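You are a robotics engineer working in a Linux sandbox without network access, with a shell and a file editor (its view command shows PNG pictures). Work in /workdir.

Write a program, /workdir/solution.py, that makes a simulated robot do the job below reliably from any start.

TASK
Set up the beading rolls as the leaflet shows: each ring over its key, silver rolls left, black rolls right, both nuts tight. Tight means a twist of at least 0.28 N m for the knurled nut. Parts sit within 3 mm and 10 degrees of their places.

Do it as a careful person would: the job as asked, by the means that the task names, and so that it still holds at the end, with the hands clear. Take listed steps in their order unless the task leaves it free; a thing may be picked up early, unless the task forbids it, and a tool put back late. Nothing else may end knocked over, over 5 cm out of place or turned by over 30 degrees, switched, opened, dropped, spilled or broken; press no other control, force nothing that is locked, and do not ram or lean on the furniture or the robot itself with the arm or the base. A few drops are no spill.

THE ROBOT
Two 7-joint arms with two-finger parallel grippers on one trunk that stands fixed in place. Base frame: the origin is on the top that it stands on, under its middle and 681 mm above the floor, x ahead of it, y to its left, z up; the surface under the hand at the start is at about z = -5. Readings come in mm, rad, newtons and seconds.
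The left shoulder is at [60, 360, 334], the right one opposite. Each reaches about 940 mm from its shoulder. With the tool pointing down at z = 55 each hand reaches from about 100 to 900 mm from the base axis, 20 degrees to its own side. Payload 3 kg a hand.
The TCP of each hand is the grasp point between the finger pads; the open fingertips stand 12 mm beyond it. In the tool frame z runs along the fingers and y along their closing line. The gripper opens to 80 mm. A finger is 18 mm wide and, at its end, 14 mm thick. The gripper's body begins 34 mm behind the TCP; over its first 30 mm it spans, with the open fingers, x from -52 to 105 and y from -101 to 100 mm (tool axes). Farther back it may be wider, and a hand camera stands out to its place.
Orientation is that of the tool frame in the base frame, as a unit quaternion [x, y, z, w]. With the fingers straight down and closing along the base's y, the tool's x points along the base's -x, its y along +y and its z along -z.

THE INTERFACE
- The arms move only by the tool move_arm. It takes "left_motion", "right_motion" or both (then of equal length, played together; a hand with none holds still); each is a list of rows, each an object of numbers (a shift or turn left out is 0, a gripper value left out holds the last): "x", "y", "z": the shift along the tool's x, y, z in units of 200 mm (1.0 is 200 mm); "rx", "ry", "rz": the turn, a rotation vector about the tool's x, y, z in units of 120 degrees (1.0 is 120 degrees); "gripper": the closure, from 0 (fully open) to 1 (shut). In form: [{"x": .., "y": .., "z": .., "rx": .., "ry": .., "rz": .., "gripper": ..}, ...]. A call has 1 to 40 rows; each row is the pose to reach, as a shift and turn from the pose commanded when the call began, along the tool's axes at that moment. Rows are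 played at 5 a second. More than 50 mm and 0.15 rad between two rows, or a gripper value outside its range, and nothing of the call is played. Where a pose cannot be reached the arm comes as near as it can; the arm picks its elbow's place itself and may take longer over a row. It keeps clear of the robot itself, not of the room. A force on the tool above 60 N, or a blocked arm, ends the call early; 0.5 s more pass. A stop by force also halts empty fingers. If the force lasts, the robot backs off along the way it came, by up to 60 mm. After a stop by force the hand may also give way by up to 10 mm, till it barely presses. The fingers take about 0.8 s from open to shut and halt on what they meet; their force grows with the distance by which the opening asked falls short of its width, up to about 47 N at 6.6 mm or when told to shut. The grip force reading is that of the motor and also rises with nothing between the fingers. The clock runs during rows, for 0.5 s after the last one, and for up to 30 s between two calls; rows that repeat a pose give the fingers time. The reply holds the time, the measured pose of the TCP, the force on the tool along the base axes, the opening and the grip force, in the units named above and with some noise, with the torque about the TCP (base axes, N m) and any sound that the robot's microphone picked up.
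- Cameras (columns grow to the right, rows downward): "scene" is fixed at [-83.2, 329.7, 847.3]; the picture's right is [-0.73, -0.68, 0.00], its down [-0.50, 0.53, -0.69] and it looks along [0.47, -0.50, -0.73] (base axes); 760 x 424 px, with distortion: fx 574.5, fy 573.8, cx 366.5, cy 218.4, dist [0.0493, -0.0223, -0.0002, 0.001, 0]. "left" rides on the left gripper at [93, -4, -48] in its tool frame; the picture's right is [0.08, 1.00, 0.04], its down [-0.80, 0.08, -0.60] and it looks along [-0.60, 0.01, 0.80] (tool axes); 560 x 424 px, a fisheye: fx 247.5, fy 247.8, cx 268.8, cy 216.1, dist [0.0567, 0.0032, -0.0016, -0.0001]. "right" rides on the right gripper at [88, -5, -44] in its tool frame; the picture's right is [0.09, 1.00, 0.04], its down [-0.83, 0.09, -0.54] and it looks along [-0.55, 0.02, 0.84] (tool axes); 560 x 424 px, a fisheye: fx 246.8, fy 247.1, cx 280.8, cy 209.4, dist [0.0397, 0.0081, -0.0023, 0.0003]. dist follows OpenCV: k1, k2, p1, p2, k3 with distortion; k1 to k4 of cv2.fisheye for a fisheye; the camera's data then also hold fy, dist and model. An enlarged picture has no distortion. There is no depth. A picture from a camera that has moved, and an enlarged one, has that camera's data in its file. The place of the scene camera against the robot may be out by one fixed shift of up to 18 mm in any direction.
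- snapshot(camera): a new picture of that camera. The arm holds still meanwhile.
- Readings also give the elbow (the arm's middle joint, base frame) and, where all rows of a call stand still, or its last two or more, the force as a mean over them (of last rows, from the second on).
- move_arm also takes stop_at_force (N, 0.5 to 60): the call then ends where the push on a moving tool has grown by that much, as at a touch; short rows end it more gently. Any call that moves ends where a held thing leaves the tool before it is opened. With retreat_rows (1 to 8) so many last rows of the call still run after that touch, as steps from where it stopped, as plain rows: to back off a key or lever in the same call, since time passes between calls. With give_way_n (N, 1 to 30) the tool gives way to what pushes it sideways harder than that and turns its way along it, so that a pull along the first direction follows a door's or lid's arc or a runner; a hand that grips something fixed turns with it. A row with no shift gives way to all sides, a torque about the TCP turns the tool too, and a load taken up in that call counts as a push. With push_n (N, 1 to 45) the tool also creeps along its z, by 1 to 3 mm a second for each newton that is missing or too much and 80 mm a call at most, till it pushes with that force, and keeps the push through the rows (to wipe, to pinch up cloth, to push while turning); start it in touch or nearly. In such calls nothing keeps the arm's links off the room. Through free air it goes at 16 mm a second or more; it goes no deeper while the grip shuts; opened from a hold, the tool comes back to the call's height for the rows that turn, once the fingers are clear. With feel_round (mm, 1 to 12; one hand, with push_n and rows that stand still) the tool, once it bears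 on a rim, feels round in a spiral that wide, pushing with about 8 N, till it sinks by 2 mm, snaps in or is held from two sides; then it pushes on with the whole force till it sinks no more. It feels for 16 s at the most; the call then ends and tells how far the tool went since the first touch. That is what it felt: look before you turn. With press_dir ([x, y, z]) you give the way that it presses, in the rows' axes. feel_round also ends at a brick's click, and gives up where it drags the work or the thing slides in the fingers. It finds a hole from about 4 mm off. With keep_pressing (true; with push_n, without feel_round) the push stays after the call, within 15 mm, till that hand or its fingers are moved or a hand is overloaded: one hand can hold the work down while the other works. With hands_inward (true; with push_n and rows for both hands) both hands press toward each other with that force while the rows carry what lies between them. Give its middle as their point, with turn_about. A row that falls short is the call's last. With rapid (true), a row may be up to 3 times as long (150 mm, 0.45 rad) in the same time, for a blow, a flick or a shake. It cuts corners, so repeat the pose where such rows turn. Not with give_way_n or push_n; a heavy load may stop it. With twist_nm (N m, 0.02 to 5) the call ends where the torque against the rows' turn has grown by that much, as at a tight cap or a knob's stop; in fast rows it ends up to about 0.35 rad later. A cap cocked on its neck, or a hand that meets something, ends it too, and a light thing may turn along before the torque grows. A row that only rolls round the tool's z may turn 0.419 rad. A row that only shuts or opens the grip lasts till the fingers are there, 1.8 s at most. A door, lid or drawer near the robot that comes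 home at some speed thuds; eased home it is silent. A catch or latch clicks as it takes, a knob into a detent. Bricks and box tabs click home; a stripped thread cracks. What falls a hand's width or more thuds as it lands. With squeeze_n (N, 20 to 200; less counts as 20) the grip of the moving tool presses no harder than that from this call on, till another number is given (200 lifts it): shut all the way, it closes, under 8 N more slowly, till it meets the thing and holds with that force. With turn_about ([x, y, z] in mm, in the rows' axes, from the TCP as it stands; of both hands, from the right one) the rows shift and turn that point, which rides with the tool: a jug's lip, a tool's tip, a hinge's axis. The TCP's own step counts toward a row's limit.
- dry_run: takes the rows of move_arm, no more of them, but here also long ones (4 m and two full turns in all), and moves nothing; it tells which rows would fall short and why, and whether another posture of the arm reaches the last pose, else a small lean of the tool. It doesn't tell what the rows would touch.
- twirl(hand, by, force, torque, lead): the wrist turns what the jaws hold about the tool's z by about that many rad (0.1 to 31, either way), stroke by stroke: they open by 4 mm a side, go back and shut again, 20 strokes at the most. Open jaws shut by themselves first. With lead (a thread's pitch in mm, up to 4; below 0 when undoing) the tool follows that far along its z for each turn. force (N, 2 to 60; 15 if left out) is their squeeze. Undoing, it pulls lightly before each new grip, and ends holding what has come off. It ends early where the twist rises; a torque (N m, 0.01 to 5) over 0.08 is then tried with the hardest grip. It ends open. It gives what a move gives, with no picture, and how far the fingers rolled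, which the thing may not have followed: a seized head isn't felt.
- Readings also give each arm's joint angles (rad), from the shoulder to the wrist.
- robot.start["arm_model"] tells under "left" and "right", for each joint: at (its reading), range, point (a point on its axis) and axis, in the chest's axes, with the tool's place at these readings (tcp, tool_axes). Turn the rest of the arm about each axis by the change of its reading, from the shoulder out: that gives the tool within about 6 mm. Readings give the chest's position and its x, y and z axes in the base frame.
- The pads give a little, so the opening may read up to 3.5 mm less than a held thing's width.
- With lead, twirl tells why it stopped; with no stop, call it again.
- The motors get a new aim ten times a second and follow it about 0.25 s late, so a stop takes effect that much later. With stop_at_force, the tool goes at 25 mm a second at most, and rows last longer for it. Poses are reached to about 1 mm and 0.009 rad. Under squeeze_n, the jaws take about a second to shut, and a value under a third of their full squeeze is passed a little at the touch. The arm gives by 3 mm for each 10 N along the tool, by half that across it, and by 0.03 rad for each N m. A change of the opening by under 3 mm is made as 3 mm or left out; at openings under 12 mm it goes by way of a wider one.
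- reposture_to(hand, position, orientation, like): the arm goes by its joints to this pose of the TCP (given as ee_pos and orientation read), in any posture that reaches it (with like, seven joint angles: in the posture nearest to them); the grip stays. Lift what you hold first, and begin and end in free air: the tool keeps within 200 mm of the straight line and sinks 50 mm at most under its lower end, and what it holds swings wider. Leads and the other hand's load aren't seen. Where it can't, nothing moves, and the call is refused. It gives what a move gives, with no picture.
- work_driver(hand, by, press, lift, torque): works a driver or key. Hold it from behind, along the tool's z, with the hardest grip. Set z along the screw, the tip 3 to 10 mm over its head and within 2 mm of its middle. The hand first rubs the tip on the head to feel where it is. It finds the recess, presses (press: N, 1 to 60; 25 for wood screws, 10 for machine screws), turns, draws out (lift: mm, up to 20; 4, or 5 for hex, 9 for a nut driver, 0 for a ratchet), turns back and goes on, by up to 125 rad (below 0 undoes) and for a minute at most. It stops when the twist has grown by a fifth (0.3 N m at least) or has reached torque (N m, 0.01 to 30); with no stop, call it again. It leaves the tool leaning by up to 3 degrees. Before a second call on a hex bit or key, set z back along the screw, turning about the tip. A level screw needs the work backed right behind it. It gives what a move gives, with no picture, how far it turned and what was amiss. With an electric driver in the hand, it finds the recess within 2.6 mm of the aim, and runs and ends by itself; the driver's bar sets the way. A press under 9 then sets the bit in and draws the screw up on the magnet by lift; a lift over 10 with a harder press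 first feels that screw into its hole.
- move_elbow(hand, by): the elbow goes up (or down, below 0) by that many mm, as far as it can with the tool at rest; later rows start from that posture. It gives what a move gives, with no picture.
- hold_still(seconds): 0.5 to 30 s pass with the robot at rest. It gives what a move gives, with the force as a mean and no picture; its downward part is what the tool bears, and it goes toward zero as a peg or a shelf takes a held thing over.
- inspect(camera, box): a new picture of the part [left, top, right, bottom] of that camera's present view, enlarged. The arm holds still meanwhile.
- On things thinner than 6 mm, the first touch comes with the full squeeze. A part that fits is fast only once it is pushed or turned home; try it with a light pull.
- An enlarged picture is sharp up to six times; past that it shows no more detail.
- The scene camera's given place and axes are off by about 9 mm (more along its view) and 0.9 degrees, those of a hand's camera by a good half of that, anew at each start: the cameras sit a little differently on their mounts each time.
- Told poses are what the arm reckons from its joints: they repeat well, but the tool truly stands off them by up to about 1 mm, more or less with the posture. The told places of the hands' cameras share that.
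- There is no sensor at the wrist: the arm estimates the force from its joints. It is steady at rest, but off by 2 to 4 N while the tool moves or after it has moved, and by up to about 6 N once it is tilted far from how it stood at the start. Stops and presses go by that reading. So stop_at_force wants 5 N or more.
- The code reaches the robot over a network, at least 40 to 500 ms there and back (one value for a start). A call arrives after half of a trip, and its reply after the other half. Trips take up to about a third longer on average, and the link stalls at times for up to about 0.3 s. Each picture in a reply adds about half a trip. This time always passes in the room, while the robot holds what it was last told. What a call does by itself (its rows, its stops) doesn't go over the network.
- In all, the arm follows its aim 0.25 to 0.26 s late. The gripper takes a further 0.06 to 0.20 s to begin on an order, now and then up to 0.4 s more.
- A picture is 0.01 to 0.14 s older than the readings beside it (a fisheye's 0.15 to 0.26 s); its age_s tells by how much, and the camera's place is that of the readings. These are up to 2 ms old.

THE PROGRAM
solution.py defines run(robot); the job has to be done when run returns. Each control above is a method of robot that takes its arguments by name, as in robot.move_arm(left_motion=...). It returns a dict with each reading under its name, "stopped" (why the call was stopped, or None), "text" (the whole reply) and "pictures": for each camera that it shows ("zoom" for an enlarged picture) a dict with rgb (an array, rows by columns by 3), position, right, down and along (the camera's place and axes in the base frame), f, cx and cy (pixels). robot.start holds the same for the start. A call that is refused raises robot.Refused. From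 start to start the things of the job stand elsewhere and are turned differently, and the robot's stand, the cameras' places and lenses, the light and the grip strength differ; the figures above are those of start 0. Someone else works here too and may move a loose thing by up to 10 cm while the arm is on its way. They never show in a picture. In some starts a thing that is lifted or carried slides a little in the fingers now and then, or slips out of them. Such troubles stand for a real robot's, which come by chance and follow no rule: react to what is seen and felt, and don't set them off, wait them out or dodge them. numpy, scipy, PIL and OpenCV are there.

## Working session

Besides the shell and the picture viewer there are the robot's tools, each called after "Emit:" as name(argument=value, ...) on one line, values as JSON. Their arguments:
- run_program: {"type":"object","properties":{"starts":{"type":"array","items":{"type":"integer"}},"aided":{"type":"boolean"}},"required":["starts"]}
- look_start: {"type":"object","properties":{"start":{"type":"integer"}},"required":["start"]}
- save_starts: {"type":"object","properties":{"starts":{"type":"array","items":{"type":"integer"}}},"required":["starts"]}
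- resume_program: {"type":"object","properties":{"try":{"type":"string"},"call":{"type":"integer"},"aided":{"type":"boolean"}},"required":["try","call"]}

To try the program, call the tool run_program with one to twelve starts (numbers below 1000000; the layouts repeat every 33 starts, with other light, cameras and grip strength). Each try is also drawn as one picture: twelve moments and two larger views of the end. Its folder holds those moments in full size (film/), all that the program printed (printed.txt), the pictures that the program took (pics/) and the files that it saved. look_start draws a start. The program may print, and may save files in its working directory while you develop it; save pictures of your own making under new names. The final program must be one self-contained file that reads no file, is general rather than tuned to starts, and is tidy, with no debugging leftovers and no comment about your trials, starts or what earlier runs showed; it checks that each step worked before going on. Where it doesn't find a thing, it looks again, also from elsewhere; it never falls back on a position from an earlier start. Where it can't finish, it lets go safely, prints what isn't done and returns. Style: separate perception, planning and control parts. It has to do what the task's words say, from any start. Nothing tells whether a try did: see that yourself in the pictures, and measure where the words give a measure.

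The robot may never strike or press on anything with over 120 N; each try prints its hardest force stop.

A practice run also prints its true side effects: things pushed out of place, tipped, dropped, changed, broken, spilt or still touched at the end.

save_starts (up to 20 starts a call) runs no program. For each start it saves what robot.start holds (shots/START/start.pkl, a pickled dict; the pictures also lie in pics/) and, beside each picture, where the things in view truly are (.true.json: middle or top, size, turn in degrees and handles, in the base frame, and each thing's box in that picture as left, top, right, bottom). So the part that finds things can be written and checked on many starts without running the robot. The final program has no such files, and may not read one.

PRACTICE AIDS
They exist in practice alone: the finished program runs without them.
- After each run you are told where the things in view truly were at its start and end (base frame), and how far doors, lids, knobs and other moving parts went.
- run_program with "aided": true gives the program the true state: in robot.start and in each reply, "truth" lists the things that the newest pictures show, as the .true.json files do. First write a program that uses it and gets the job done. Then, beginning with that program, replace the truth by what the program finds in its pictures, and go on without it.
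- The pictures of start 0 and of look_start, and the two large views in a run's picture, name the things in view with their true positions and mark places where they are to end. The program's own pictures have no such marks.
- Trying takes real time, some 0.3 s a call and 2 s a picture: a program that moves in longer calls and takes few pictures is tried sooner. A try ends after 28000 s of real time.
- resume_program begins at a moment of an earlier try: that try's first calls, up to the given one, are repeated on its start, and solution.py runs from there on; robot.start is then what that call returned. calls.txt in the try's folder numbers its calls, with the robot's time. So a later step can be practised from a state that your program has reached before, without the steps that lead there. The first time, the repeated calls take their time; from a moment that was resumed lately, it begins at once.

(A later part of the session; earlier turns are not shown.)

```bash
cd /workdir; cat src/00_head.py src/64_fitter.py src/70_job.py
```

```text
"""Sets up the beading roll set: keyed rings, bridge, nuts and rim guide, in the leaflet's order.

The file has five parts: geometry, perception, planning, control and the job itself.
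Lengths are in mm, angles in rad and places in the base frame unless a name says otherwise.
"""
import itertools
from contextlib import suppress
from dataclasses import dataclass, field, replace

import cv2
import numpy as np
from scipy import ndimage
from scipy.optimize import least_squares
from scipy.spatial.transform import Rotation

HANDS = ("left", "right")
DEG = np.pi / 180
UP = np.array([0.0, 0.0, 1.0])


class Trouble(Exception):
    """A step did not work; the message says which and how."""


class Blocked(Trouble):
    """An arm cannot get where it is to go."""


class Lost(Trouble):
    """A part is not where it was thought to be."""


class Slipped(Lost):
    """A held part has left the fingers."""


class Hopeless(Exception):
    """The job cannot go on; the message says why."""


def other_hand(hand):
    return HANDS[hand == "left"]



# ======================================================================================
# The job: handling the parts
# ======================================================================================

@dataclass
class Hold:
    """A part in a hand; the grip is the tool's pose in the part's frame."""
    hand: str
    kind: Kind
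    grip: Pose
    for_seat: bool
    sags: bool = False
    fallen: bool = False


class Fitter:
    """Picks parts up, sets them down and puts them in their seats, and checks each of these."""

    def __init__(self, mover, grips, fixture):
        self.mover, self.rig, self.grips, self.room, self.fixture = mover, mover.rig, grips, grips.room, fixture
        self.hold = None
        self.last_seen = fixture.pose.p

    def close_up(self, hand, kind, pose, margin=16):
        view = self.rig.look(hand, pose.p - kind.height / 3 * UP, max(kind.radius, kind.half_length) + margin)
        return CloseUp(view, pose.p)

    def note_hold(self, hold):
        if self.hold:
            self.last_seen = self.rig.pose(self.hold.hand).p
        self.hold = hold
        self.mover.loads = {hand: np.zeros((0, 4)) for hand in HANDS}
        if hold:
            self.mover.loads[hold.hand] = part_balls(hold.kind, hold.grip.inverse())

    def measure(self, hand, part):
        """Corrects the kind and the pose of a loose part from close by; forgets the part if it is not there."""
        close, bench_z = self.close_up(hand, part.kind, part.pose), self.room.bench_z
        kinds = [kind.sized(self.fixture) for kind in KINDS if kind.family == part.kind.family]
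        fits = [close.standing(kind, Pose((*part.pose.p[:2], bench_z + kind.height), part.pose.R), 7) for kind in kinds]
        found = max(fits, key=lambda fit: fit.quality)
        kind = min(kinds, key=lambda k: abs(bench_z + k.height - found.pose.p[2]))
        log('measure', kind.name, found.pose.p - part.pose.p, 'dz', found.pose.p[2] - bench_z - kind.height, 'dyaw', wrap(found.pose.yaw - part.pose.yaw) / DEG, 'q', found.quality) #dev
        shift, turn = found.pose.gap(part.pose)
        least = CLEAR_FIT * (0.7 if shift < 2.5 and turn < 8 * DEG else 1.25)
        if found.quality < least or abs(bench_z + kind.height - found.pose.p[2]) > 3:
            self.room.loose.remove(part)
            self.room.mistaken.append(part)
            raise Lost("it is not where it was seen")
        part.kind, part.pose, part.measured = kind, found.pose, True

    def grasp(self, hand, width, tool, slack=2.0):
        """Goes down to a tool pose and shuts the fingers; goes back up unless they hold a thing of that width."""
        rig, hover, opening = self.rig, self.rig.aim[hand], self.rig.opening(hand)
        rig.move(hand, tool.raised(min(40, hover.p[2] - tool.p[2])), tool, step=5, stop_at_force=12)
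        if rig.is_at(hand, tool, 4.5):
            excess = rig.set_opening(hand, 0) - width
            log('grasp', excess) #dev
            if -5 < excess < slack:
                return True
            rig.set_opening(hand, opening)
        rig.move(hand, rig.aim[hand].raised(30), hover)
        return False

    def pick(self, part, plans, for_seat):
        """Lifts a part. It is left standing if it turns out to be another kind, or not to stand as thought."""
        self.last_seen, kind, thought = part.pose.p, part.kind, part.pose
        plan = self.mover.approach(plans)
        self.rig.set_opening(plan.hand, plan.opening)
        self.measure(plan.hand, part)
        if part.kind != kind or thought.gap(part.pose)[1] > 12 * DEG:
            raise Trouble("it does not stand as it seemed")
        grip = thought.inverse() @ plan.tool
        tool, turn = part.pose @ grip, skew(kind, grip)
        self.room.loose.remove(part)
        if not self.grasp(plan.hand, 2 * kind.radius, tool, 2 + 12 * abs(grip.R[2, 1]) + 45 * abs(turn)):
            raise Lost("the fingers did not get it")
        self.note_hold(Hold(plan.hand, kind, settled(kind, grip), for_seat))
        self.rig.move(plan.hand, tool.raised(HOVER), step=15)
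        if kind.is_bar and abs(grip.p[0]) > 5:
            self.check_grip()

    def pick_fallen(self, part, plans):
        """Lifts a part that has fallen over."""
        self.last_seen = part.pose.p
        plan = self.mover.approach(plans)
        self.rig.set_opening(plan.hand, plan.opening)
        self.room.loose.remove(part)
        grip = part.pose.inverse() @ plan.tool
        if not self.grasp(plan.hand, width_in(part.kind, grip), plan.tool, 5):
            raise Lost("the fingers did not get it")
        self.note_hold(Hold(plan.hand, part.kind, grip, for_seat=False, fallen=True))
        self.rig.move(plan.hand, plan.tool.raised(HOVER), step=15)

    def drag(self, part, plans):
        """Pulls a ring, by a fingertip in its bore, out of a place where no grip gets at it."""
        rig, thought, self.last_seen = self.rig, part.pose, part.pose.p
        plan = self.mover.approach(plans)
        rig.set_opening(plan.hand, plan.opening)
        self.measure(plan.hand, part)
        self.room.loose.remove(part)
        hook = plan.tool.shifted(part.pose.p - thought.p)
        if not rig.move(plan.hand, hook.raised(40), hook.raised(8), step=5, stop_at_force=12):
            rig.move(plan.hand, hook, step=1, stop_at_force=6)
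        log('NOTE hooked', rig.pose(plan.hand).p - hook.p, rig.force(plan.hand)) #dev
        if rig.is_at(plan.hand, hook, 4.5):
            rig.move(plan.hand, hook.shifted(plan.pull), step=3, stop_at_force=15)
        log('NOTE dragged', rig.pose(plan.hand).p - hook.p, rig.force(plan.hand)) #dev
        rig.move(plan.hand, rig.aim[plan.hand].raised(HOVER), step=10)
        raise Lost("no grip gets at it")

    def let_go(self, rise, opening=None):
        hand = self.hold.hand
        self.rig.set_opening(hand, opening or self.rig.opening(hand) + 11)
        self.note_hold(None)
        self.rig.move(hand, self.rig.aim[hand].raised(rise), step=15)

    def check_grip(self, close=None):
        """Measures how the part sits in the fingers. A bar that sags is noted as it will be once it is propped up."""
        hold = self.hold
        close = close or self.close_up(hold.hand, hold.kind, self.rig.aim[hold.hand] @ hold.grip.inverse())
        if self.rig.opening(hold.hand) < 2 * hold.kind.radius - 8:
            raise Slipped("the part is no longer in the fingers")
        part = close.held(hold.kind, hold.grip)
        d = hold.grip @ close.view.tool.inverse() @ part.pose; log('held', close.view.tool.local(part.pose.p) - hold.grip.inverse().p, hold.grip.R.T @ to_rotvec(d.R) / DEG, 'q', part.quality) #dev
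        if part.quality > CLEAR_FIT and unit(part.pose.local(close.view.pose.p))[2] > 0.2:
            grip = part.pose.inverse() @ close.view.tool
            hold.sags |= hold.kind.is_bar and abs(grip.p[0]) > 15 and grip.gap(hold.grip)[1] > 3 * DEG
            hold.grip, before = Pose(grip.p, hold.grip.R) if hold.sags else grip, hold.grip
            self.mover.loads[hold.hand] = part_balls(hold.kind, grip.inverse())
            if before.gap(hold.grip)[1] > 6 * DEG:
                raise Trouble("it has turned in the fingers")

    def set_down(self, seat):
        """Stands the held part on the bench, where a hand can take it on to its seat."""
        hold = self.hold
        plan = self.mover.approach(self.grips.staging(hold.hand, hold.kind, hold.grip, seat))
        spot, hover = plan.tool @ (landing(hold.kind, hold.grip).pose @ hold.grip).inverse(), self.rig.aim[hold.hand]
        if not hold.fallen:
            self.check_grip()
        down = landing(hold.kind, hold.grip)
        part = Part(hold.kind, spot @ down.pose, measured=True, set_down=True)
        tool = part.pose @ hold.grip
        self.rig.move(hold.hand, tool.raised(40), tool.raised(-0.3), step=5, stop_at_force=12)
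        log('set down', self.rig.pose(hold.hand).p - tool.p, down.cost, down.pose.tilt / DEG, 180 - tool.tilt / DEG) #dev
        if self.rig.pose(hold.hand).p[2] > tool.p[2] + 6:
            self.rig.move(hold.hand, hover)
            self.room.fixed.append(part.solid)
            raise Trouble("something stands where it was to be set down")
        self.let_go(HOVER)
        if hold.fallen or not down.sure:
            raise Lost("it does not come to stand upright")
        self.room.add(part)

    def lay_down(self):
        """Lowers the held part where it is till it bears on something, and lets go."""
        hand, tool = self.hold.hand, self.rig.aim[self.hold.hand]
        self.rig.move(hand, tool.raised(self.room.bench_z + FINGERTIP - tool.p[2]), stop_at_force=8)
        self.let_go(HOVER)

    def line_up(self, seat):
        """Carries the held part over its seat. Returns the seat as it shows from there, turned as the part will be."""
        hold = self.hold
        plans = shortlist(self.grips.fittings(hold.hand, seat, [hold.grip]))
        hold.for_seat = bool(plans)
        plan = self.mover.approach(plans)
        seat = replace(seat, pose=Pose(seat.pose.p, plan.tool.R @ hold.grip.R.T))
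        close = self.close_up(hold.hand, hold.kind, seat.hover.raised(-15), 28)
        self.check_grip(close)
        if seat.kind.keyway:
            return seat
        radius = self.fixture.scale * (Fixture.PIN_TIP_RADIUS if seat.kind.name == GUIDE.name else Fixture.TIP_RADIUS)
        tips = [seat.above_tips(0).apply((end * seat.kind.half_span, 0, -seat.kind.height)) for end in (1, -1)]
        nearer = min(tips, key=lambda tip: np.linalg.norm(tip - close.view.pose.p))
        return replace(seat, pose=seat.pose.shifted(close.tip_shift(nearer, radius)))

    def prop_up(self, seat):
        """Rests the sagging rim guide with its middle on the nearer pin, and slides it level over the other one."""
        hold, span = self.hold, seat.kind.half_span
        outward = seat.pose.R @ unit(hold.grip.p * [1, 0, 0])

        def tools(*places):
            return [seat.above_tips(gap).shifted(offset * outward) @ hold.grip for offset, gap in places]

        self.rig.move(hold.hand, *tools((span + 3, 55), (span + 3, -1.5)), step=5, stop_at_force=10)
        self.check_grip()
        self.rig.move(hold.hand, *tools((span / 2, -1.2), (0, -0.8)), step=3, stop_at_force=10)

    def lead_down(self, tool, force):
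        """Lowers the held part to a tool pose; returns how far aside it had to go, or None if it stays caught.

        A bar that catches is felt into its place. A ring is tried a little to each side instead, since pressing
        on it would run the palm onto the shaft.
        """
        rig, hand, is_bar = self.rig, self.hold.hand, self.hold.kind.is_bar
        for aside in [np.zeros(3), *circle(1.2, 0, [] if is_bar else full_turn(4))]:
            start = tool.shifted(aside).raised(rig.aim[hand].p[2] - tool.p[2] + np.linalg.norm(aside))
            rig.move(hand, start, tool.shifted(aside), step=4, stop_at_force=force)
            log('slide', rig.pose(hand).p - tool.p, rig.force(hand)) #dev
            if is_bar and rig.pose(hand).p[2] > tool.p[2] + 2.5:
                rig.feel_round(hand)
                aside = (rig.pose(hand).p - tool.p) * [1, 1, 0]
                log('NOTE felt', rig.pose(hand).p - tool.p, rig.force(hand)) #dev
            if rig.pose(hand).p[2] < tool.p[2] + 2.5:
                return aside
            log('NOTE caught') #dev
        return None

    def slide_on(self, seat):
        """Leads a ring or a bar down over its shafts or pins, and lets go of it. A ring slides the rest of the way."""
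        rig, hold = self.rig, self.hold
        if hold.sags:
            self.prop_up(seat)
        else:
            rig.move(hold.hand, seat.above_tips(20) @ hold.grip, seat.above_tips(4) @ hold.grip, step=10)
        aside = self.lead_down(seat.above_tips(-6) @ hold.grip, 10)
        if aside is not None:
            aside = self.lead_down(seat.release(hold.grip).shifted(aside) @ hold.grip, 20)
        threaded = not hold.kind.is_bar and rig.pose(hold.hand).p[2] < (seat.above_tips(-20) @ hold.grip).p[2]
        if aside is None and not threaded:
            rig.move(hold.hand, seat.hover @ hold.grip, step=10)
            raise Trouble("it does not slide on")
        self.let_go((seat.hover @ hold.grip).p[2] - rig.aim[hold.hand].p[2], release_opening(hold.kind))

    def screw_on(self, seat):
        """Sets a nut on its thread and turns it till it is tight; takes it off again if it does not get tight."""
        rig, hold = self.rig, self.hold
        rig.move(hold.hand, seat.above_tips(20) @ hold.grip, seat.above_tips(3) @ hold.grip, step=10)
        rig.move(hold.hand, seat.above_tips(-8) @ hold.grip, step=1, stop_at_force=6)
        rig.feel_round(hold.hand)
        log('nut on tip', rig.pose(hold.hand).p - (seat.pose @ hold.grip).p, rig.force(hold.hand), rig.joints(hold.hand)) #dev
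        self.note_hold(None)
        tight = NutDriver(rig, self.mover.planner, hold, seat, self.fixture.thread_pitch).tighten()
        rig.set_opening(hold.hand, release_opening(hold.kind))
        rig.move(hold.hand, rig.aim[hold.hand].raised(seat.hover.p[2] - seat.pose.p[2]), step=15)
        return tight

    def shows_seated(self, hand, seat):
        """Whether the part shows in its seat. A ring that is not home stays on the tip of its key, which is far higher."""
        part = self.close_up(hand, seat.kind, seat.pose).seated(seat.kind, seat.pose)
        log('SEATED', seat.name, part.pose.p - seat.pose.p, 'q', part.quality) #dev
        clear, within = (0.8, 7.0) if seat.kind.keyway else (1.2, 3.0)
        return part.quality > clear * CLEAR_FIT and abs(part.pose.p[2] - seat.pose.p[2]) < within

    def feels_part(self, hold, tool_z):
        """Shuts the fingers at a height below the hand; tells whether they hold the part then."""
        above = self.rig.aim[hold.hand]
        self.rig.set_opening(hold.hand, release_opening(hold.kind))
        return self.grasp(hold.hand, 2 * hold.kind.radius, above.raised(tool_z - above.p[2]))

    def take_back(self, hold, seat, let_go):
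        """Feels for a part that has stuck above its seat, or for a loose nut, and lifts it off; tells whether it did."""
        rig, hand, hover = self.rig, hold.hand, self.rig.aim[hold.hand]
        is_nut = seat.kind.name == NUT.name
        gripping_z = (seat.release(hold.grip) @ hold.grip).p[2] + 4 * is_nut
        clear_z = seat.pose.p[2] + np.abs(hold.grip.R[2]) @ [9, 0, FINGERTIP] + 1.5
        levels = [gripping_z] if clear_z < gripping_z or (is_nut and not let_go) else [clear_z, gripping_z]
        log('NOTE take back') #dev
        found = all(self.feels_part(hold, level) for level in levels)
        if found and is_nut:
            NutDriver(rig, self.mover.planner, hold, seat, self.fixture.thread_pitch).undo()
        self.note_hold(hold if found else None)
        rig.move(hand, rig.aim[hand].raised(hover.p[2] - rig.aim[hand].p[2]), step=5, stop_at_force=30)
        return found

    def fit(self, seat):
        """Puts the held part in its seat. One that was let go as planned and is not felt above its seat is home."""
        hold, seat = self.hold, self.line_up(seat)
        is_nut, let_go = seat.kind.name == NUT.name, True
        try:
            if is_nut:
                let_go = self.screw_on(seat)
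            else:
                self.slide_on(seat)
        except Slipped:
            let_go = False
            self.note_hold(None)
            self.rig.move(hold.hand, self.rig.aim[hold.hand].raised(seat.hover.p[2] - self.rig.aim[hold.hand].p[2]), step=10)
        if (let_go or not is_nut) and self.shows_seated(hold.hand, seat):
            return
        if self.take_back(hold, seat, let_go):
            raise Trouble("it did not go home")
        if not let_go:
            raise Lost("it fell from its seat")


# ======================================================================================
# The job: the leaflet's steps
# ======================================================================================

class Job:
    ATTEMPTS = 20
    TRIES_AS_IT_STANDS = 4

    def __init__(self, robot):
        self.rig = Rig(robot)
        self.room = Room([arm.shoulder for arm in self.rig.arms.values()])
        planner = Planner(self.rig.arms, self.room, self.rig.joints)
        self.mover = Mover(self.rig, planner)
        self.grips = GripPlanner(planner)
        self.scout = Scout(self.mover, self.room)
        self.fitter = None
        self.open_seats = []

    def prepare(self):
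        views = self.scout.survey()
        self.fitter = Fitter(self.mover, self.grips, self.scout.fixture)
        self.open_seats = leaflet_seats(self.scout.fixture)
        self.scout.take_stock(views, self.wanted(self.open_seats[0]))
        after_survey(self, views) #dev

    def wanted(self, seat):
        """The kinds that are still to be fitted, that of this seat first."""
        return [each.kind for each in sorted(self.open_seats, key=lambda each: each is not seat)]

    def pick_options(self, parts, seat):
        """Ways to pick one of these parts, as (cost, part, approaches, whether the grip also fits it)."""
        options = [(plans[0].cost, part, plans, True) for part in parts if (plans := self.grips.direct(part, seat))]
        for least, enough in (((1.0, 2.0), EASY + 1), ((-1.0, -7.0), 1000)):
            if min((option[0] for option in options), default=np.inf) > enough:
                extra = EASY + self.grips.least_fitting_cost(seat)
                options += [(plans[0].cost + extra + 100 * part.set_down, part, plans, False)
                            for part in parts if (plans := self.grips.fetch(part, least))]
        return options

    def make_room(self, part):
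        """Frees a part that the hands do not get at: by a better map, by lifting a neighbour or by dragging it out."""
        if not part.mapped_round:
            part.mapped_round = True
            self.scout.map_round(part.pose.p)
            raise Blocked("no hand can take it")
        for other in self.room.neighbours(part):
            if not other.set_down and (plans := self.grips.fetch(other)):
                return self.fitter.pick(other, plans, for_seat=False)
        if not (part.fallen or part.kind.is_bar) and (plans := self.grips.drags(part)):
            return self.fitter.drag(part, plans)
        return None

    def take_part(self, seat):
        """Gets a part for a seat into a hand, with a grip that fits it unless it is much easier to move it first."""
        if not self.scout.likeliest(self.wanted(seat)):
            self.scout.search_bench(self.wanted(seat), self.fitter.last_seen)
        parts = self.scout.likeliest(self.wanted(seat))
        for part in parts:
            if part.fallen and (plans := self.grips.righting(part)):
                return self.fitter.pick_fallen(part, plans)
        options = self.pick_options([part for part in parts if not part.fallen], seat)
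        for part in parts:
            if not options or part.tries == self.TRIES_AS_IT_STANDS:
                self.make_room(part)
            if self.fitter.hold:
                return None
        if not options:
            raise Hopeless("no hand can take it")
        _, part, plans, for_seat = min(options, key=lambda option: option[0])
        part.tries += 1
        return self.fitter.pick(part, plans, for_seat)

    def set_down(self, seat):
        """Stands the held part where a hand can take it on to this seat, or to its own if it is another kind."""
        self.fitter.set_down(min([seat, *self.open_seats], key=lambda each: each.kind != self.fitter.hold.kind))

    def fill(self, seat):
        """One try at getting a part into a seat; tells whether it is there."""
        if not self.fitter.hold:
            self.take_part(seat)
        if self.fitter.hold.for_seat:
            self.fitter.fit(seat)
            return True
        self.set_down(seat)
        return False

    def move_out(self, seat):
        """One try at moving a part that the stacks would hem in before its turn; tells whether there is none."""
        stacks = [Part(each.kind, each.pose) for each in itertools.takewhile(lambda each: each is not seat, self.open_seats)]
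        near = [part for part in self.room.loose if self.scout.fixture.plate.distance_in_plan(part.pose.p) < 150]
        for part in (part for part in near if part.kind == seat.kind and not (part.fallen or part.set_down)):
            if not self.fitter.hold and self.grips.gets_hemmed_in(part, stacks):
                log('NOTE move out', part.kind.name) #dev
                self.fitter.pick(part, self.grips.fetch(part), for_seat=False)
        if not self.fitter.hold:
            return True
        self.set_down(seat)
        return False

    def persist(self, step, seat):
        """Repeats a step for a seat till it is done, and looks for the part whenever it gets lost."""
        reason = "it takes too many tries"
        for _ in range(self.ATTEMPTS):
            try:
                if step(seat):
                    return
            except Lost as trouble:
                log('TROUBLE', repr(trouble)) #dev
                reason = str(trouble)
                self.fitter.note_hold(None)
                self.scout.search_round(self.wanted(seat), self.fitter.last_seen)
            except Trouble as trouble:
                log('TROUBLE', repr(trouble)) #dev
                reason = str(trouble)
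        raise Hopeless(reason)

    def assemble(self):
        for seat in self.open_seats:
            self.persist(self.move_out, seat)
        while self.open_seats:
            seat = self.open_seats[0]
            checkpoint(self) #dev
            self.persist(self.fill, seat)
            self.room.mounted.append(Part(seat.kind, seat.pose))
            self.open_seats.pop(0)

    def withdraw(self):
        """Lays down what is still held, and lifts both hands clear."""
        with suppress(Trouble, Hopeless):
            if self.fitter and self.fitter.hold:
                self.set_down(self.open_seats[0])
        with suppress(Trouble, Hopeless):
            if self.fitter and self.fitter.hold:
                self.fitter.lay_down()
        for hand in HANDS:
            with suppress(Trouble, Hopeless):
                self.mover.rise(hand)


def run(robot):
    job = Job(robot)
    try:
        job.prepare()
        job.assemble()
        print("The roll set is assembled.")
    except (Hopeless, Trouble) as trouble:
        print("Not done:", ", ".join(seat.name for seat in job.open_seats), "-", trouble)
    job.withdraw()
```

```bash
cd /workdir; cat src/30_room.py src/44_grips.py
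```

```text
# ======================================================================================
# Perception: what stands in the way
# ======================================================================================

class Room:
    """The bench, its walls and the things on it.

    The base and the parts are solids. Other things are not told apart: all space up to their
    greatest height counts as taken until a camera has seen the mat through it.
    """

    CELL = 8.0
    LOW, HIGH = np.array([-72.0, -1104.0, 0.0]), np.array([960.0, 720.0, 320.0])

    def __init__(self, shoulders):
        steps = [np.arange(low, high, self.CELL, dtype=np.float32) for low, high in zip(self.LOW, self.HIGH)]
        self.cells = np.stack(np.meshgrid(*steps, indexing="ij"), -1)
        self.unseen = np.ones(self.cells.shape[:3], bool)
        self.sights = {}
        self.mounts = [mount_solid(shoulder) for shoulder in shoulders]
        self.robot = MAST_SOLIDS + [solid for shoulder in shoulders for solid in pedestal_solids(shoulder)]
        self.robot += [replace(mount, radius=20, top=12) for mount in self.mounts]
        self.fixed, self.mounted, self.loose, self.mistaken = [], [], [], []
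        self.bench_z = 0.0
        self.walls = [(np.array([1.0, 0, 0]), 560.0), (np.array([0, -1.0, 0]), 500.0)]
        self.excused_below = np.zeros(self.cells.shape[:2])
        self.excused_below[self.cells[:, :, 0, 0] < 20] = np.inf
        for solid in self.mounts + MAST_SOLIDS:
            self.excuse(solid, 60, np.inf)
        self.update()

    def excuse(self, solid, margin, headroom):
        """Notes that what hides the mat round a solid is that solid itself."""
        near = solid.distance_in_plan(self.cells[:, :, 0]) < margin
        self.excused_below[near] = np.maximum(self.excused_below[near], solid.top + headroom)

    def add_fixture(self, fixture):
        self.bench_z = fixture.bench_z
        self.fixed = fixture.solids()
        self.excuse(fixture.plate, 12, np.inf)
        self.excuse(fixture.plate, 32, 40)

    def add(self, part):
        """Notes a loose part; nothing else can stand where it stands."""
        self.loose.append(part)
        self.mistaken = [other for other in self.mistaken if other.solid.distance_in_plan(part.pose.p) > part.kind.radius]

    def neighbours(self, part):
        """The upright loose parts that stand within a finger's room of a part, the nearest first."""
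        outline = part.pose.apply(part.kind.hull(0))
        gaps = {other: other.solid.distance_in_plan(outline).min() for other in self.loose if not (other is part or other.fallen)}
        return [other for other in sorted(gaps, key=gaps.get) if gaps[other] < 28]

    def carve(self, view, palette):
        """Frees the cells through which a view shows the mat or a part that stands on it."""
        mat = cv2.medianBlur((palette.share(view, "mat") > 0.5).astype(np.uint8), 5)
        for part in self.loose:
            paint_hull(mat, view, part.pose.apply(part.kind.hull(4)), 1)
        mat[open_pixels(view) < 0.5] = 0
        mat[[0, -1]] = mat[:, [0, -1]] = 0
        inside = cv2.distanceTransform(mat, cv2.DIST_L2, 3) / view.lens.focal[0]

        def shows_mat(points):
            local = view.pose.local(points)
            return view.sample(inside, view.lens.pixels(local)) * local[..., 2] > 0.6 * self.CELL

        self.unseen[self.unseen] = ~shows_mat(self.cells[self.unseen])
        self.mistaken = [part for part in self.mistaken if not shows_mat(part.pose.p[None])[0]]
        ground = self.cells[:, :, 0]
        steepness = unit(view.pose.p - ground)[..., 2] * seen_in(view, ground, 8)
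        self.sights[tuple(view.told.p)] = steepness.astype(np.float32), shows_mat(ground)

    def forget_views(self):
        self.unseen[:], self.sights = True, {}

    def mat_votes(self):
        """Where on the bench one of the steepest views shows the mat, and where one of them does not."""
        if not self.sights:
            return np.zeros(self.cells.shape[:2], bool), np.ones(self.cells.shape[:2], bool)
        steepness, shown = (np.array(stack) for stack in zip(*self.sights.values()))
        among_steepest = steepness >= np.maximum(np.sort(steepness, 0)[-3:][0], 0.85 * steepness.max(0))
        return (among_steepest & shown).any(0), (among_steepest & ~shown).any(0)

    def find_walls(self):
        """Fences the far and the right side off along the mat as far as it has been seen, leaning in for safety."""
        bare, covered = self.mat_votes()
        mat = ndimage.binary_opening(bare & ~covered, iterations=3)
        patches, _ = ndimage.label(mat)
        wide = mat & (np.bincount(patches.ravel())[patches] > 300)
        labels, _ = ndimage.label(ndimage.binary_dilation(mat, iterations=4) | ndimage.binary_dilation(wide, iterations=12))
        points = self.cells[:, :, 0][mat & (labels == np.bincount(labels[mat]).argmax())]
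        normals = circle(1, 0, (about(15, 5) - [[0], [90]]).ravel() * DEG)
        self.walls = [(normal + 0.04 * UP, np.sort(points @ normal)[-8] + 2 * self.CELL) for normal in normals]

    def update(self):
        """Works out the distance to the taken cells: those that rise from where the mat is covered."""
        covered = ndimage.binary_dilation(self.mat_votes()[1], iterations=2)
        for part in self.loose:
            self.excuse(part.solid, 8, 16)
        taken = self.unseen & covered[..., None] & (self.cells[..., 2] >= self.excused_below[..., None])
        for level in range(4, taken.shape[2]):
            taken[:, :, level] &= ndimage.binary_dilation(taken[:, :, level - 2:level].any(2))
        self.heights = np.where(taken, self.cells[..., 2], -1).max(2)
        levels = np.arange(self.cells.shape[2] + 16) * self.CELL
        self.field = ndimage.distance_transform_edt(levels > self.heights[..., None]).astype(np.float32) * self.CELL

    def distance_to_walls(self, points):
        normals, distances = map(np.array, zip(*self.walls))
        return (distances - points @ normals.T).min(-1)

    def in_plain_sight(self, eye, points):
        """Which of these points near the bench nothing known would hide from an eye, nor lie close behind."""
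        slope = (eye - points) / (eye - points)[:, 2:]
        rays = points + slope * (self.bench_z + np.r_[4:60:8, 60:320:14][:, None] - points[:, 2])[..., None]
        gaps = [self.distance(rays, (BENCH, *self.mistaken))] + [solid.distance(rays) for solid in self.robot]
        return np.min(gaps, (0, 1)) > 5

    def distance(self, points, ignore=()):
        """The distance from each point to the nearest thing, leaving out the parts in `ignore`."""
        index = np.moveaxis((points - self.LOW) / self.CELL, -1, 0)
        beyond = np.maximum(np.maximum(self.LOW - points, points - self.HIGH), 0).max(-1)
        gap = np.maximum(ndimage.map_coordinates(self.field, index, order=1, mode="nearest"), beyond)
        gap = np.minimum(gap, self.distance_to_walls(points))
        if BENCH not in ignore:
            gap = np.minimum(gap, points[..., 2] - self.bench_z)
        parts = self.mounted + self.loose + self.mistaken
        solids = self.mounts * (MOUNTS not in ignore) + self.fixed + [part.solid for part in parts if part not in ignore]
        for solid in solids:
            near = (points[..., 2] < solid.top + 100) & (np.abs(points[..., :2] - solid.centre[:2]).max(-1) < solid.reach + 100)
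            if near.any():
                gap[near] = np.minimum(gap[near], solid.distance(points[near]))
        return gap


BENCH, MOUNTS = "the bench top", "the arms' mounting plates"


# ======================================================================================
# Planning: seats, grips and places to set a part down
# ======================================================================================

LEAFLET_RINGS = [(LONG_SPACER, LONG_SPACER), (TRIPLE_RIDGED, TRIPLE_GROOVED), (SHORT_SPACER, SHORT_SPACER),
                 (TWIN_RIDGED, TWIN_GROOVED), (BUSH, BUSH)]

FINGERTIP = 12.0
PALM_DEPTH = 30.0  # how far past the TCP a shaft may reach toward the palm
HOVER = 70.0
EASY = 4.5  # a way to do a step that costs less than this needs no search for a better one
GUIDE_PITCH = 52 * DEG
GRIP_YAWS = 36


@dataclass
class Seat:
    """Where a part's top face is to end, and the height of the tips that its bores go over on the way."""
    kind: Kind
    pose: Pose
    tip_z: float
    side: int = 0

    @property
    def name(self):
        return {LEFT: "left ", RIGHT: "right ", 0: ""}[self.side] + self.kind.name

    @property
    def hover(self):
        """Where the part waits over its seat; the rim guide, held by one end, needs room to sag."""
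        return self.above_tips(60 if self.kind.name == GUIDE.name else 30)

    def above_tips(self, gap):
        return self.pose.raised(self.tip_z + gap + self.kind.height - self.pose.p[2])

    def release(self, grip):
        """The lowest pose to which a hand with this grip can lead the part."""
        if self.kind.is_bar:
            return self.pose
        return self.pose.raised(max(self.tip_z - PALM_DEPTH - grip.p[2] - self.pose.p[2], 0))


def leaflet_seats(fixture):
    """The seats of all parts, in the order of the leaflet's steps."""
    def seat(kind, x, side, foot, turn, tip):
        pose = Pose(fixture.point(x, side * fixture.HALF_SPAN, foot + kind.height), fixture.pose.R @ rot_z(turn))
        return Seat(kind.sized(fixture), pose, fixture.point(0, 0, tip)[2], side)

    seats, level = [], 0.0
    for layer in LEAFLET_RINGS + [(BRIDGE,), (NUT, NUT)]:
        for kind, side in zip(layer, (LEFT, RIGHT) if len(layer) == 2 else (0,)):
            seats.append(seat(kind, fixture.SHAFT_X, side, level, np.pi if side else np.pi / 2, fixture.SHAFT_TOP))
        level += layer[0].height
    return seats + [seat(GUIDE, fixture.PIN_X, 0, 0.0, np.pi / 2, fixture.PIN_TOP)]


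def least_height(axes, opening):
    """How high the TCP has to be for a hand that is turned like this to stay off the bench."""
    corners = [(x, side * (opening / 2 + 14), FINGERTIP, 0) for x in (-9, 9) for side in (-1, 1)]
    balls = np.concatenate([HAND_BALLS + [0, 0, 0, 1.5], corners])
    return 2.5 - (balls[:, :3] @ axes[2] - balls[:, 3]).min()


def plain_grips(kind, pitches, roll=0.0, yaws=None):
    """Tool poses, in the part's frame, that take it across its middle; a roll lowers one finger."""
    grips, yaws = [], full_turn(2 if kind.is_bar else GRIP_YAWS) if yaws is None else yaws
    for pitch in pitches:
        axes = from_rotvec([roll, 0, 0]) @ tool_axes(0.0, pitch)
        z = max(least_height(axes, approach_opening(kind)) - kind.height, -3.0)
        grips += [Pose(R=rot_z(yaw)) @ Pose((0, -0.5 * (FINGERTIP + z) * np.tan(roll), z), axes) for yaw in yaws]
    return grips


def fitting_grips(kind, leaning):
    """The grips with which a part can be put in its seat: from straight above, or else with the hand leaning.

    The rim guide goes in below the stacks, so it is always held by one end with the hand leaning away from them.
    """
    if kind.name == GUIDE.name:
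        by_end = Pose((kind.half_length - 4.5, 0, 22 - kind.height), tool_axes(0.0, GUIDE_PITCH))
        return [by_end, Pose(R=rot_z(np.pi)) @ by_end]
    return plain_grips(kind, np.array([14, 28, 40] if leaning else [0]) * DEG)


def closing_line(grip):
    return unit(grip.R[:, 1] * [1, 1, 0])


def by_faces(grip):
    return abs(grip.R[2, 1]) > 0.7


def bite(kind, grip):
    """Over how many mm of a round part's height both pads touch it."""
    across = kind.radius * closing_line(grip)
    spots = grip.local(np.array([across, -across])[:, None] - np.arange(1, kind.height)[:, None] * UP)
    return ((np.abs(spots[..., 0]) < 8.5) & (spots[..., 2] < FINGERTIP - 0.5)).sum(1).min()


def fetching_grips(kind):
    """Sets of grips with which a part can be moved on the bench, for ever more cramped places."""
    def shifted(grips, shifts):
        return [grip.shifted(shift * (np.eye(3)[0] if kind.is_bar else unit(grip.R[:, 0] * [1, 1, 0])))
                for shift in shifts for grip in grips]

    yield plain_grips(kind, np.array([0, 12, -12, 24, -22]) * DEG)
    shifts = about(0.7, 0.35) * kind.half_length if kind.is_bar else about(3.5, 3.5)
    yield shifted(plain_grips(kind, np.array([0, 7, -7, 14, -14, 21, -21, 28, -27, 36, 44, 50]) * DEG), shifts)
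    pitches = np.array([-27, -18, -9, 0, 12, 24, 36, 44, 50]) * DEG
    roll = min(np.arcsin((kind.height - 6) / (2 * kind.radius + 20)), 16 * DEG)
    grips = plain_grips(kind, pitches, roll) + plain_grips(kind, pitches, -roll)
    if kind.is_bar:
        grips += plain_grips(kind, pitches, yaws=(np.array([-40, -30, -18, 18, 30, 40]) + [[0], [180]]).ravel() * DEG)
        yield shifted(grips, shifts)
    else:
        by_the_edge = shifted(plain_grips(kind, np.array([-30, -20, 0, 20, 35, 44, 50]) * DEG), (-10, -6, 0, 6))
        aside = [grip.shifted(side * (36 - kind.radius) * closing_line(grip)) for grip in by_the_edge for side in (-1, 0, 1)]
        yield [grip for grip in shifted(grips, shifts) + aside if bite(kind, settled(kind, grip)) >= 4]


def righting_grips(part, bench_z):
    """Grips on a fallen part whose closing line lies level, so that the part turns upright as the hand tips.

    A ring that has rolled against something may have to be taken by its faces instead, and be moved as it lies.
    """
    kind, axes = part.kind, part.pose.R
    line = axes[:, 1 + (abs(axes[2, 1]) > 0.5)] if kind.is_bar else np.cross(axes[:, 2], UP)
    count = 2 if kind.is_bar else 4 if abs(axes[2, 2]) < 0.5 else 2 if abs(axes[2, 2]) < 0.97 else 24
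    yaws = np.arctan2(-line[0], line[1]) + full_turn(count)
    shifts = np.array([0, -0.55, 0.55, -0.75, 0.75]) * kind.half_length if kind.is_bar else [0]
    grips, body = [], Part(kind, Pose()).solid
    for yaw, pitch, shift, back in itertools.product(yaws, np.arange(-48, 56, 6) * DEG, shifts, (2, 6)):
        tool = Pose(part.pose.apply((shift, 0, -kind.height / 2)), tool_axes(yaw, pitch)) @ Pose((0, 0, -back))
        lift = max(bench_z + least_height(tool.R, 80) - tool.p[2], 0)
        grip = part.pose.inverse() @ tool.raised(lift)
        balls = grip.apply(HAND_BALLS[:, :3])
        balls[:, 2] = np.maximum(balls[:, 2], -kind.height - balls[:, 2])
        if back + lift < 9 and (body.distance(balls) > HAND_BALLS[:, 3] + 1).all():
            grips.append(grip)
    return grips


def hooks(part, heading):
    """Poses of the open hand that dip the lower edge of one fingertip into a ring's bore, at its front rim."""
    tools, pitches = [], np.r_[-36:-15:5, 18:56:4] * DEG
    for yaw, pitch, side in itertools.product(full_turn(GRIP_YAWS), pitches, (-1, 1)):
        axes = tool_axes(yaw, pitch)
        tools.append(Pose(part.pose.p + 5 * heading - 3 * UP - axes @ (-9 * np.sign(pitch), 47 * side, FINGERTIP), axes))
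    return tools


def stands(kind, grip):
    """The ways to stand a part on the bench: how it is turned, how far off that it may be let go, and a cost.

    A nut that is upside down is first stood on its side, and a bar that lies on its side first on its end.
    """
    if not kind.is_bar and by_faces(grip):
        return [(tool_axes(0.0) @ grip.R.T, 0, 8)]
    if kind.collar:
        return [(np.eye(3), 25 * DEG, 0)] + [(from_rotvec(grip.R[:, 1] * turn * DEG), 10 * DEG, 8) for turn in (-90, 90)]
    slack = 10 * DEG if kind.is_bar else 0.6 * np.arctan2(2 * kind.radius, kind.height)
    upright = [(np.eye(3), slack, 0), (from_rotvec([np.pi, 0, 0]), slack, 0)]
    return upright + [(rot_y(turn * DEG), 0, 8) for turn in (-90, 90) if kind.is_bar]


@dataclass
class Landing:
    """A part's pose, over a point of the bench, when it is let go; it is `sure` if the part then stands upright as it is."""
    pose: Pose
    cost: float
    sure: bool


def landing(kind, grip):
    """How a held part is best let go. A hand cannot lean far near the bench, so the part may have to tip the rest."""
    options, corners = [], np.concatenate(kind.bodies)
    for stand, slack, cost in stands(kind, grip):
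        for share in about(1, 0.2) if slack else [0]:
            turned = stand @ from_rotvec(grip.R[:, 1] * share * slack)
            touching = -(corners @ turned[2]).min()
            drop = max(least_height(turned @ grip.R, 80) - 1.5 - grip.p @ turned[2] - touching, 0)
            pose = Pose((*turned[:2, 2] * kind.height / 2, touching + drop), turned)
            options.append(Landing(pose, cost + 2 * abs(share) + max(drop - 2, 0) / 3, pose.tilt < DEG and drop < 3))
    return min(options, key=lambda option: option.cost)


def width_in(kind, grip):
    """How wide a part is between the fingers."""
    return kind.height if by_faces(grip) else 2 * kind.radius


def skew(kind, grip):
    """How far a bar has to turn to lie square between the fingers."""
    return wrap(np.arctan2(-grip.R[0, 1], grip.R[1, 1]), np.pi) if kind.is_bar else 0.0


def moves_part(kind, grip):
    """Whether the fingers, as they shut, turn a bar square or push a round part to their middle."""
    return abs(skew(kind, grip)) > 0.1 if kind.is_bar else abs(grip.p @ closing_line(grip)) > 4


def settled(kind, grip):
    """What a grip becomes as the fingers shut."""
    if kind.is_bar:
        return Pose(grip.p, rot_z(-skew(kind, grip)) @ grip.R)
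    return grip.shifted(-closing_line(grip) * (grip.p @ closing_line(grip)) * moves_part(kind, grip))


def approach_opening(kind, wide=False):
    return 80.0 if wide else min(2 * kind.radius + 11, 80.0)


def release_opening(kind):
    return 2 * kind.radius + (3 if kind.name == GUIDE.name else 7)


def lean_cost(kind, tool):
    """Parts are best fitted from straight above, a nut most of all."""
    lean = np.pi - tool.tilt
    return 0.0 if kind.name == GUIDE.name or lean < 0.1 else 2 * lean + (6.0 if kind.name == NUT.name else 0.7)


def part_balls(kind, pose):
    """Balls that hold a part, in the frame in which its pose is given."""
    along = np.linspace(-1, 1, 5 if kind.is_bar else 1) * max(kind.half_length - 0.6 * kind.radius, 0)
    middles = pose.apply([(x, 0, -kind.height / 2) for x in along])
    return np.c_[middles, np.full(len(along), np.hypot(kind.radius, kind.height / 2))]


def stacked(poses):
    return np.array([pose.p for pose in poses]), np.array([pose.R for pose in poses])


@dataclass
class Approach:
    """A posture from which a hand goes straight down to a tool pose, and maybe a level pull from there."""
    hand: str
    posture: np.ndarray
    tool: Pose
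    cost: float
    opening: float
    pull: tuple = (0.0, 0.0, 0.0)


class GripPlanner:
    """Chooses the hand and the grip for a part, and where to set it down when no grip serves all the way."""

    def __init__(self, planner):
        self.planner = planner
        self.room = planner.room

    def descents(self, hand, tools, rise, opening, ignore=(), least=(1.0, 4.0), caution=3.0):
        """An approach to each tool pose from `rise` above it, with the `least` room round the fingers and the hand."""
        p, R = stacked(tools)
        cost, postures = np.zeros(len(p)), np.zeros((len(p), 7))
        levels = p + np.linspace(0, rise, 4)[:, None, None] * UP
        for balls, needed, wanted in zip((finger_balls(opening), HAND_BALLS), least, (4.0, 15.0)):
            gap = self.planner.tool_gap(hand, levels, R, balls, (BENCH, *ignore)).min(0)
            allowed = self.planner.pedestal_gap(p, R, balls)
            risk = caution * (np.exp(-np.maximum(gap, 0) / wanted) + np.maximum(-gap, 0) / 4) + 3 * ramp(allowed, 4, 0)
            cost += np.where((gap > needed) & (allowed > -1), risk, np.inf)
        roomy = np.isfinite(cost)
        if roomy.any():
            p, R = p[roomy], R[roomy]
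            postures[roomy], strain = self.planner.best_postures(hand, p + rise * UP, R, [(p + rise / 2 * UP, R), (p, R)])
            cost[roomy] += strain
        return [Approach(hand, *each, opening) for each in zip(postures, tools, cost)]

    def picks(self, hand, part, grips, least=(1.0, 4.0)):
        opening = approach_opening(part.kind, moves_part(part.kind, grips[0]))
        return self.descents(hand, [part.pose @ grip for grip in grips], HOVER, opening, (part,), least)

    def fittings(self, hand, seat, grips):
        """For each grip the best approach to a seat. A bar may go in either way round, a nut any way."""
        turns = [0.0] if seat.kind.keyway else full_turn(2 if seat.kind.is_bar else 24 if len(grips) == 1 else 4)
        rise = seat.hover.p[2] - seat.release(grips[0]).p[2]
        least = (-4.0, -4.0) if seat.kind.name == GUIDE.name else (0.0, 0.0)
        options = [self.descents(hand, [seat.release(grip) @ Pose(R=rot_z(turn)) @ grip for grip in grips], rise,
                                 release_opening(seat.kind), least=least, caution=0.0) for turn in turns]
        return [min(each, key=lambda option: option.cost) for each in zip(*options)]

    def fitting_costs(self, seat):
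        """The grips that serve a seat best, and for each hand what a fitting with each of them costs."""
        grips, costs = [], {hand: [] for hand in HANDS}
        for leaning in (False, True):
            more = fitting_grips(seat.kind, leaning)
            grips += more
            for hand in HANDS:
                costs[hand] += [f.cost + lean_cost(seat.kind, f.tool) for f in self.fittings(hand, seat, more)]
            if np.min(list(costs.values())) < EASY - 1:
                break
        return grips, costs

    def least_fitting_cost(self, seat):
        return np.min(list(self.fitting_costs(seat)[1].values()))

    def change_cost(self, approach):
        return 0.15 * np.abs(approach.posture - self.planner.joints_of(approach.hand)).max()

    def direct(self, part, seat):
        """The best picks after which the same hand can fit the part."""
        options = []
        for leaning in (False, True):
            grips = fitting_grips(part.kind, leaning)
            for hand in HANDS:
                for pick, fitting in zip(self.picks(hand, part, grips), self.fittings(hand, seat, grips)):
                    extra = fitting.cost + self.change_cost(pick) + lean_cost(part.kind, pick.tool)
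                    options.append(replace(pick, cost=pick.cost + extra))
            if min(option.cost for option in options) < EASY:
                break
        return shortlist(options)

    def fetch(self, part, least=(1.0, 2.0)):
        """The best picks just to move the part, with the `least` room round the fingers and the hand."""
        options = []
        for enough, grips in zip((EASY - 1, EASY + 3, 0), fetching_grips(part.kind)):
            for hand, moving in itertools.product(HANDS, (False, True)):
                some = [grip for grip in grips if moves_part(part.kind, grip) == moving]
                for pick, grip in zip(some and self.picks(hand, part, some, least), some):
                    oddness = (np.pi - grip.tilt + np.hypot(*grip.p[:2]) / max(part.kind.half_length, 12)
                               + 3 * abs(grip.R[2, 1]) + 2 * abs(skew(part.kind, grip)))
                    options.append(replace(pick, cost=pick.cost + 2 * oddness))
            if min(option.cost for option in options) < enough:
                break
        return shortlist(options)

    def fetch_cost(self, part):
        return min((plan.cost for plan in self.fetch(part)), default=np.inf)

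    def gets_hemmed_in(self, part, stacks):
        """Whether a part will be much harder to get at than now once these others are mounted."""
        mounted, self.room.mounted = self.room.mounted, stacks
        later = self.fetch_cost(part)
        self.room.mounted = mounted
        return later > EASY + 3 and later > self.fetch_cost(part) + 4

    def drags(self, part):
        """The best approaches to hook a ring that no grip gets at, each with a pull to where one does."""
        options, place = [], part.pose
        for pull in circle(45, 0, full_turn(12)):
            track = segment(place.p + 0.2 * pull, place.p + pull, 5) - part.kind.height / 2 * UP
            if (self.room.distance(track, (BENCH, MOUNTS, part)) < part.kind.radius + 2).any():
                continue
            part.pose = place.shifted(pull)
            onward, part.pose = self.fetch_cost(part), place
            for hand in HANDS if np.isfinite(onward) else ():
                starts, ends = (self.descents(hand, [tool.shifted(share * pull) for tool in hooks(part, unit(pull))],
                                              HOVER, 80.0, (part,), (1.0, 1.0)) for share in (0, 1))
                options += [replace(start, cost=start.cost + end.cost + onward, pull=pull) for start, end in zip(starts, ends)]
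        return shortlist(options)

    def righting(self, part):
        """The best picks of a fallen part after which the hand can stand it up."""
        every, options, margins = righting_grips(part, self.room.bench_z), [], (((-2.0, 0.0), 0), ((-3.0, -6.0), 12))
        for width in {width_in(part.kind, grip) for grip in every}:
            grips = [grip for grip in every if width_in(part.kind, grip) == width]
            costs = [landing(part.kind, grip).cost + 2 * abs(grip.p[0]) / max(part.kind.half_length, 30) for grip in grips]
            for hand, (least, risk) in itertools.product(HANDS, margins):
                picks = self.descents(hand, [part.pose @ grip for grip in grips], HOVER, min(width + 14, 80.0), (part,), least)
                options += [replace(pick, cost=pick.cost + 2 * cost + risk) for pick, cost in zip(picks, costs)]
        return shortlist(options)

    def free_spots(self, kind, start, goal):
        """Places on the bench with room for a part and a hand, well apart from each other, the best first."""
        grid = bench_grid((200, 620), (-760, 420), self.room.bench_z + 4, 20).reshape(-1, 3)
        room = self.room.distance(grid, (BENCH,))
        high = self.room.distance(grid + 110 * UP, (BENCH,))
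        detour = np.linalg.norm(grid - start, axis=1) + np.linalg.norm(grid - goal, axis=1)
        merit = np.minimum(room - kind.half_length, 70) + 0.3 * np.minimum(high, 150) - 0.06 * detour
        for arm in self.planner.arms.values():
            merit -= 0.4 * np.maximum(340 - np.linalg.norm((grid - arm.shoulder)[:, :2], axis=1), 0)
        spots = []
        for i in np.argsort(-merit):
            if room[i] > max(kind.radius, kind.half_length) + 14 and all(np.linalg.norm(grid[i] - s) > 70 for s in spots):
                spots.append(grid[i])
        return [spot - 4 * UP for spot in spots]

    def staging(self, hand, kind, grip, seat):
        """The best approaches to set a held part down so that a hand can then take it to its seat."""
        grips, fit_costs = self.fitting_costs(seat)
        turns, options, release = full_turn(36 if kind.is_bar else 12), [], landing(kind, grip).pose @ grip
        start = self.planner.arms[hand].pose(self.planner.joints_of(hand)).p
        for count, spot in enumerate(self.free_spots(kind, start, seat.pose.p), 1):
            part = Part(kind, Pose(spot).raised(kind.height))
            poses = [Pose(part.pose.p, rot_z(turn)) for turn in turns]
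            onward = np.full(len(turns), np.inf)
            for h in HANDS:
                if kind.is_bar:
                    picks = self.descents(h, [pose @ g for pose in poses for g in grips], HOVER, approach_opening(kind))
                    costs = np.reshape([p.cost for p in picks], (len(turns), -1))
                else:
                    costs = np.reshape([p.cost for p in self.picks(h, part, grips)], (-1, GRIP_YAWS))
                    costs = np.array([np.roll(costs, -i * GRIP_YAWS // len(turns), 1).ravel() for i in range(len(turns))])
                onward = np.minimum(onward, (costs + fit_costs[h]).min(1))
            downs = self.descents(hand, [Pose(spot, rot_z(turn)) @ release for turn in turns], HOVER, width_in(kind, grip) + 11)
            options += [replace(down, cost=down.cost + cost) for down, cost in zip(downs, onward)]
            if min(option.cost for option in options) < np.min(list(fit_costs.values())) + 0.6 * count:
                break
        return shortlist(options)


def shortlist(approaches):
    """The few cheapest approaches that differ in hand or posture."""
    chosen = []
    for approach in sorted((a for a in approaches if np.isfinite(a.cost)), key=lambda a: a.cost):
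        if all(a.hand != approach.hand or np.abs(a.posture - approach.posture).max() > 0.5 for a in chosen):
            chosen.append(approach)
    return chosen[:4]
```

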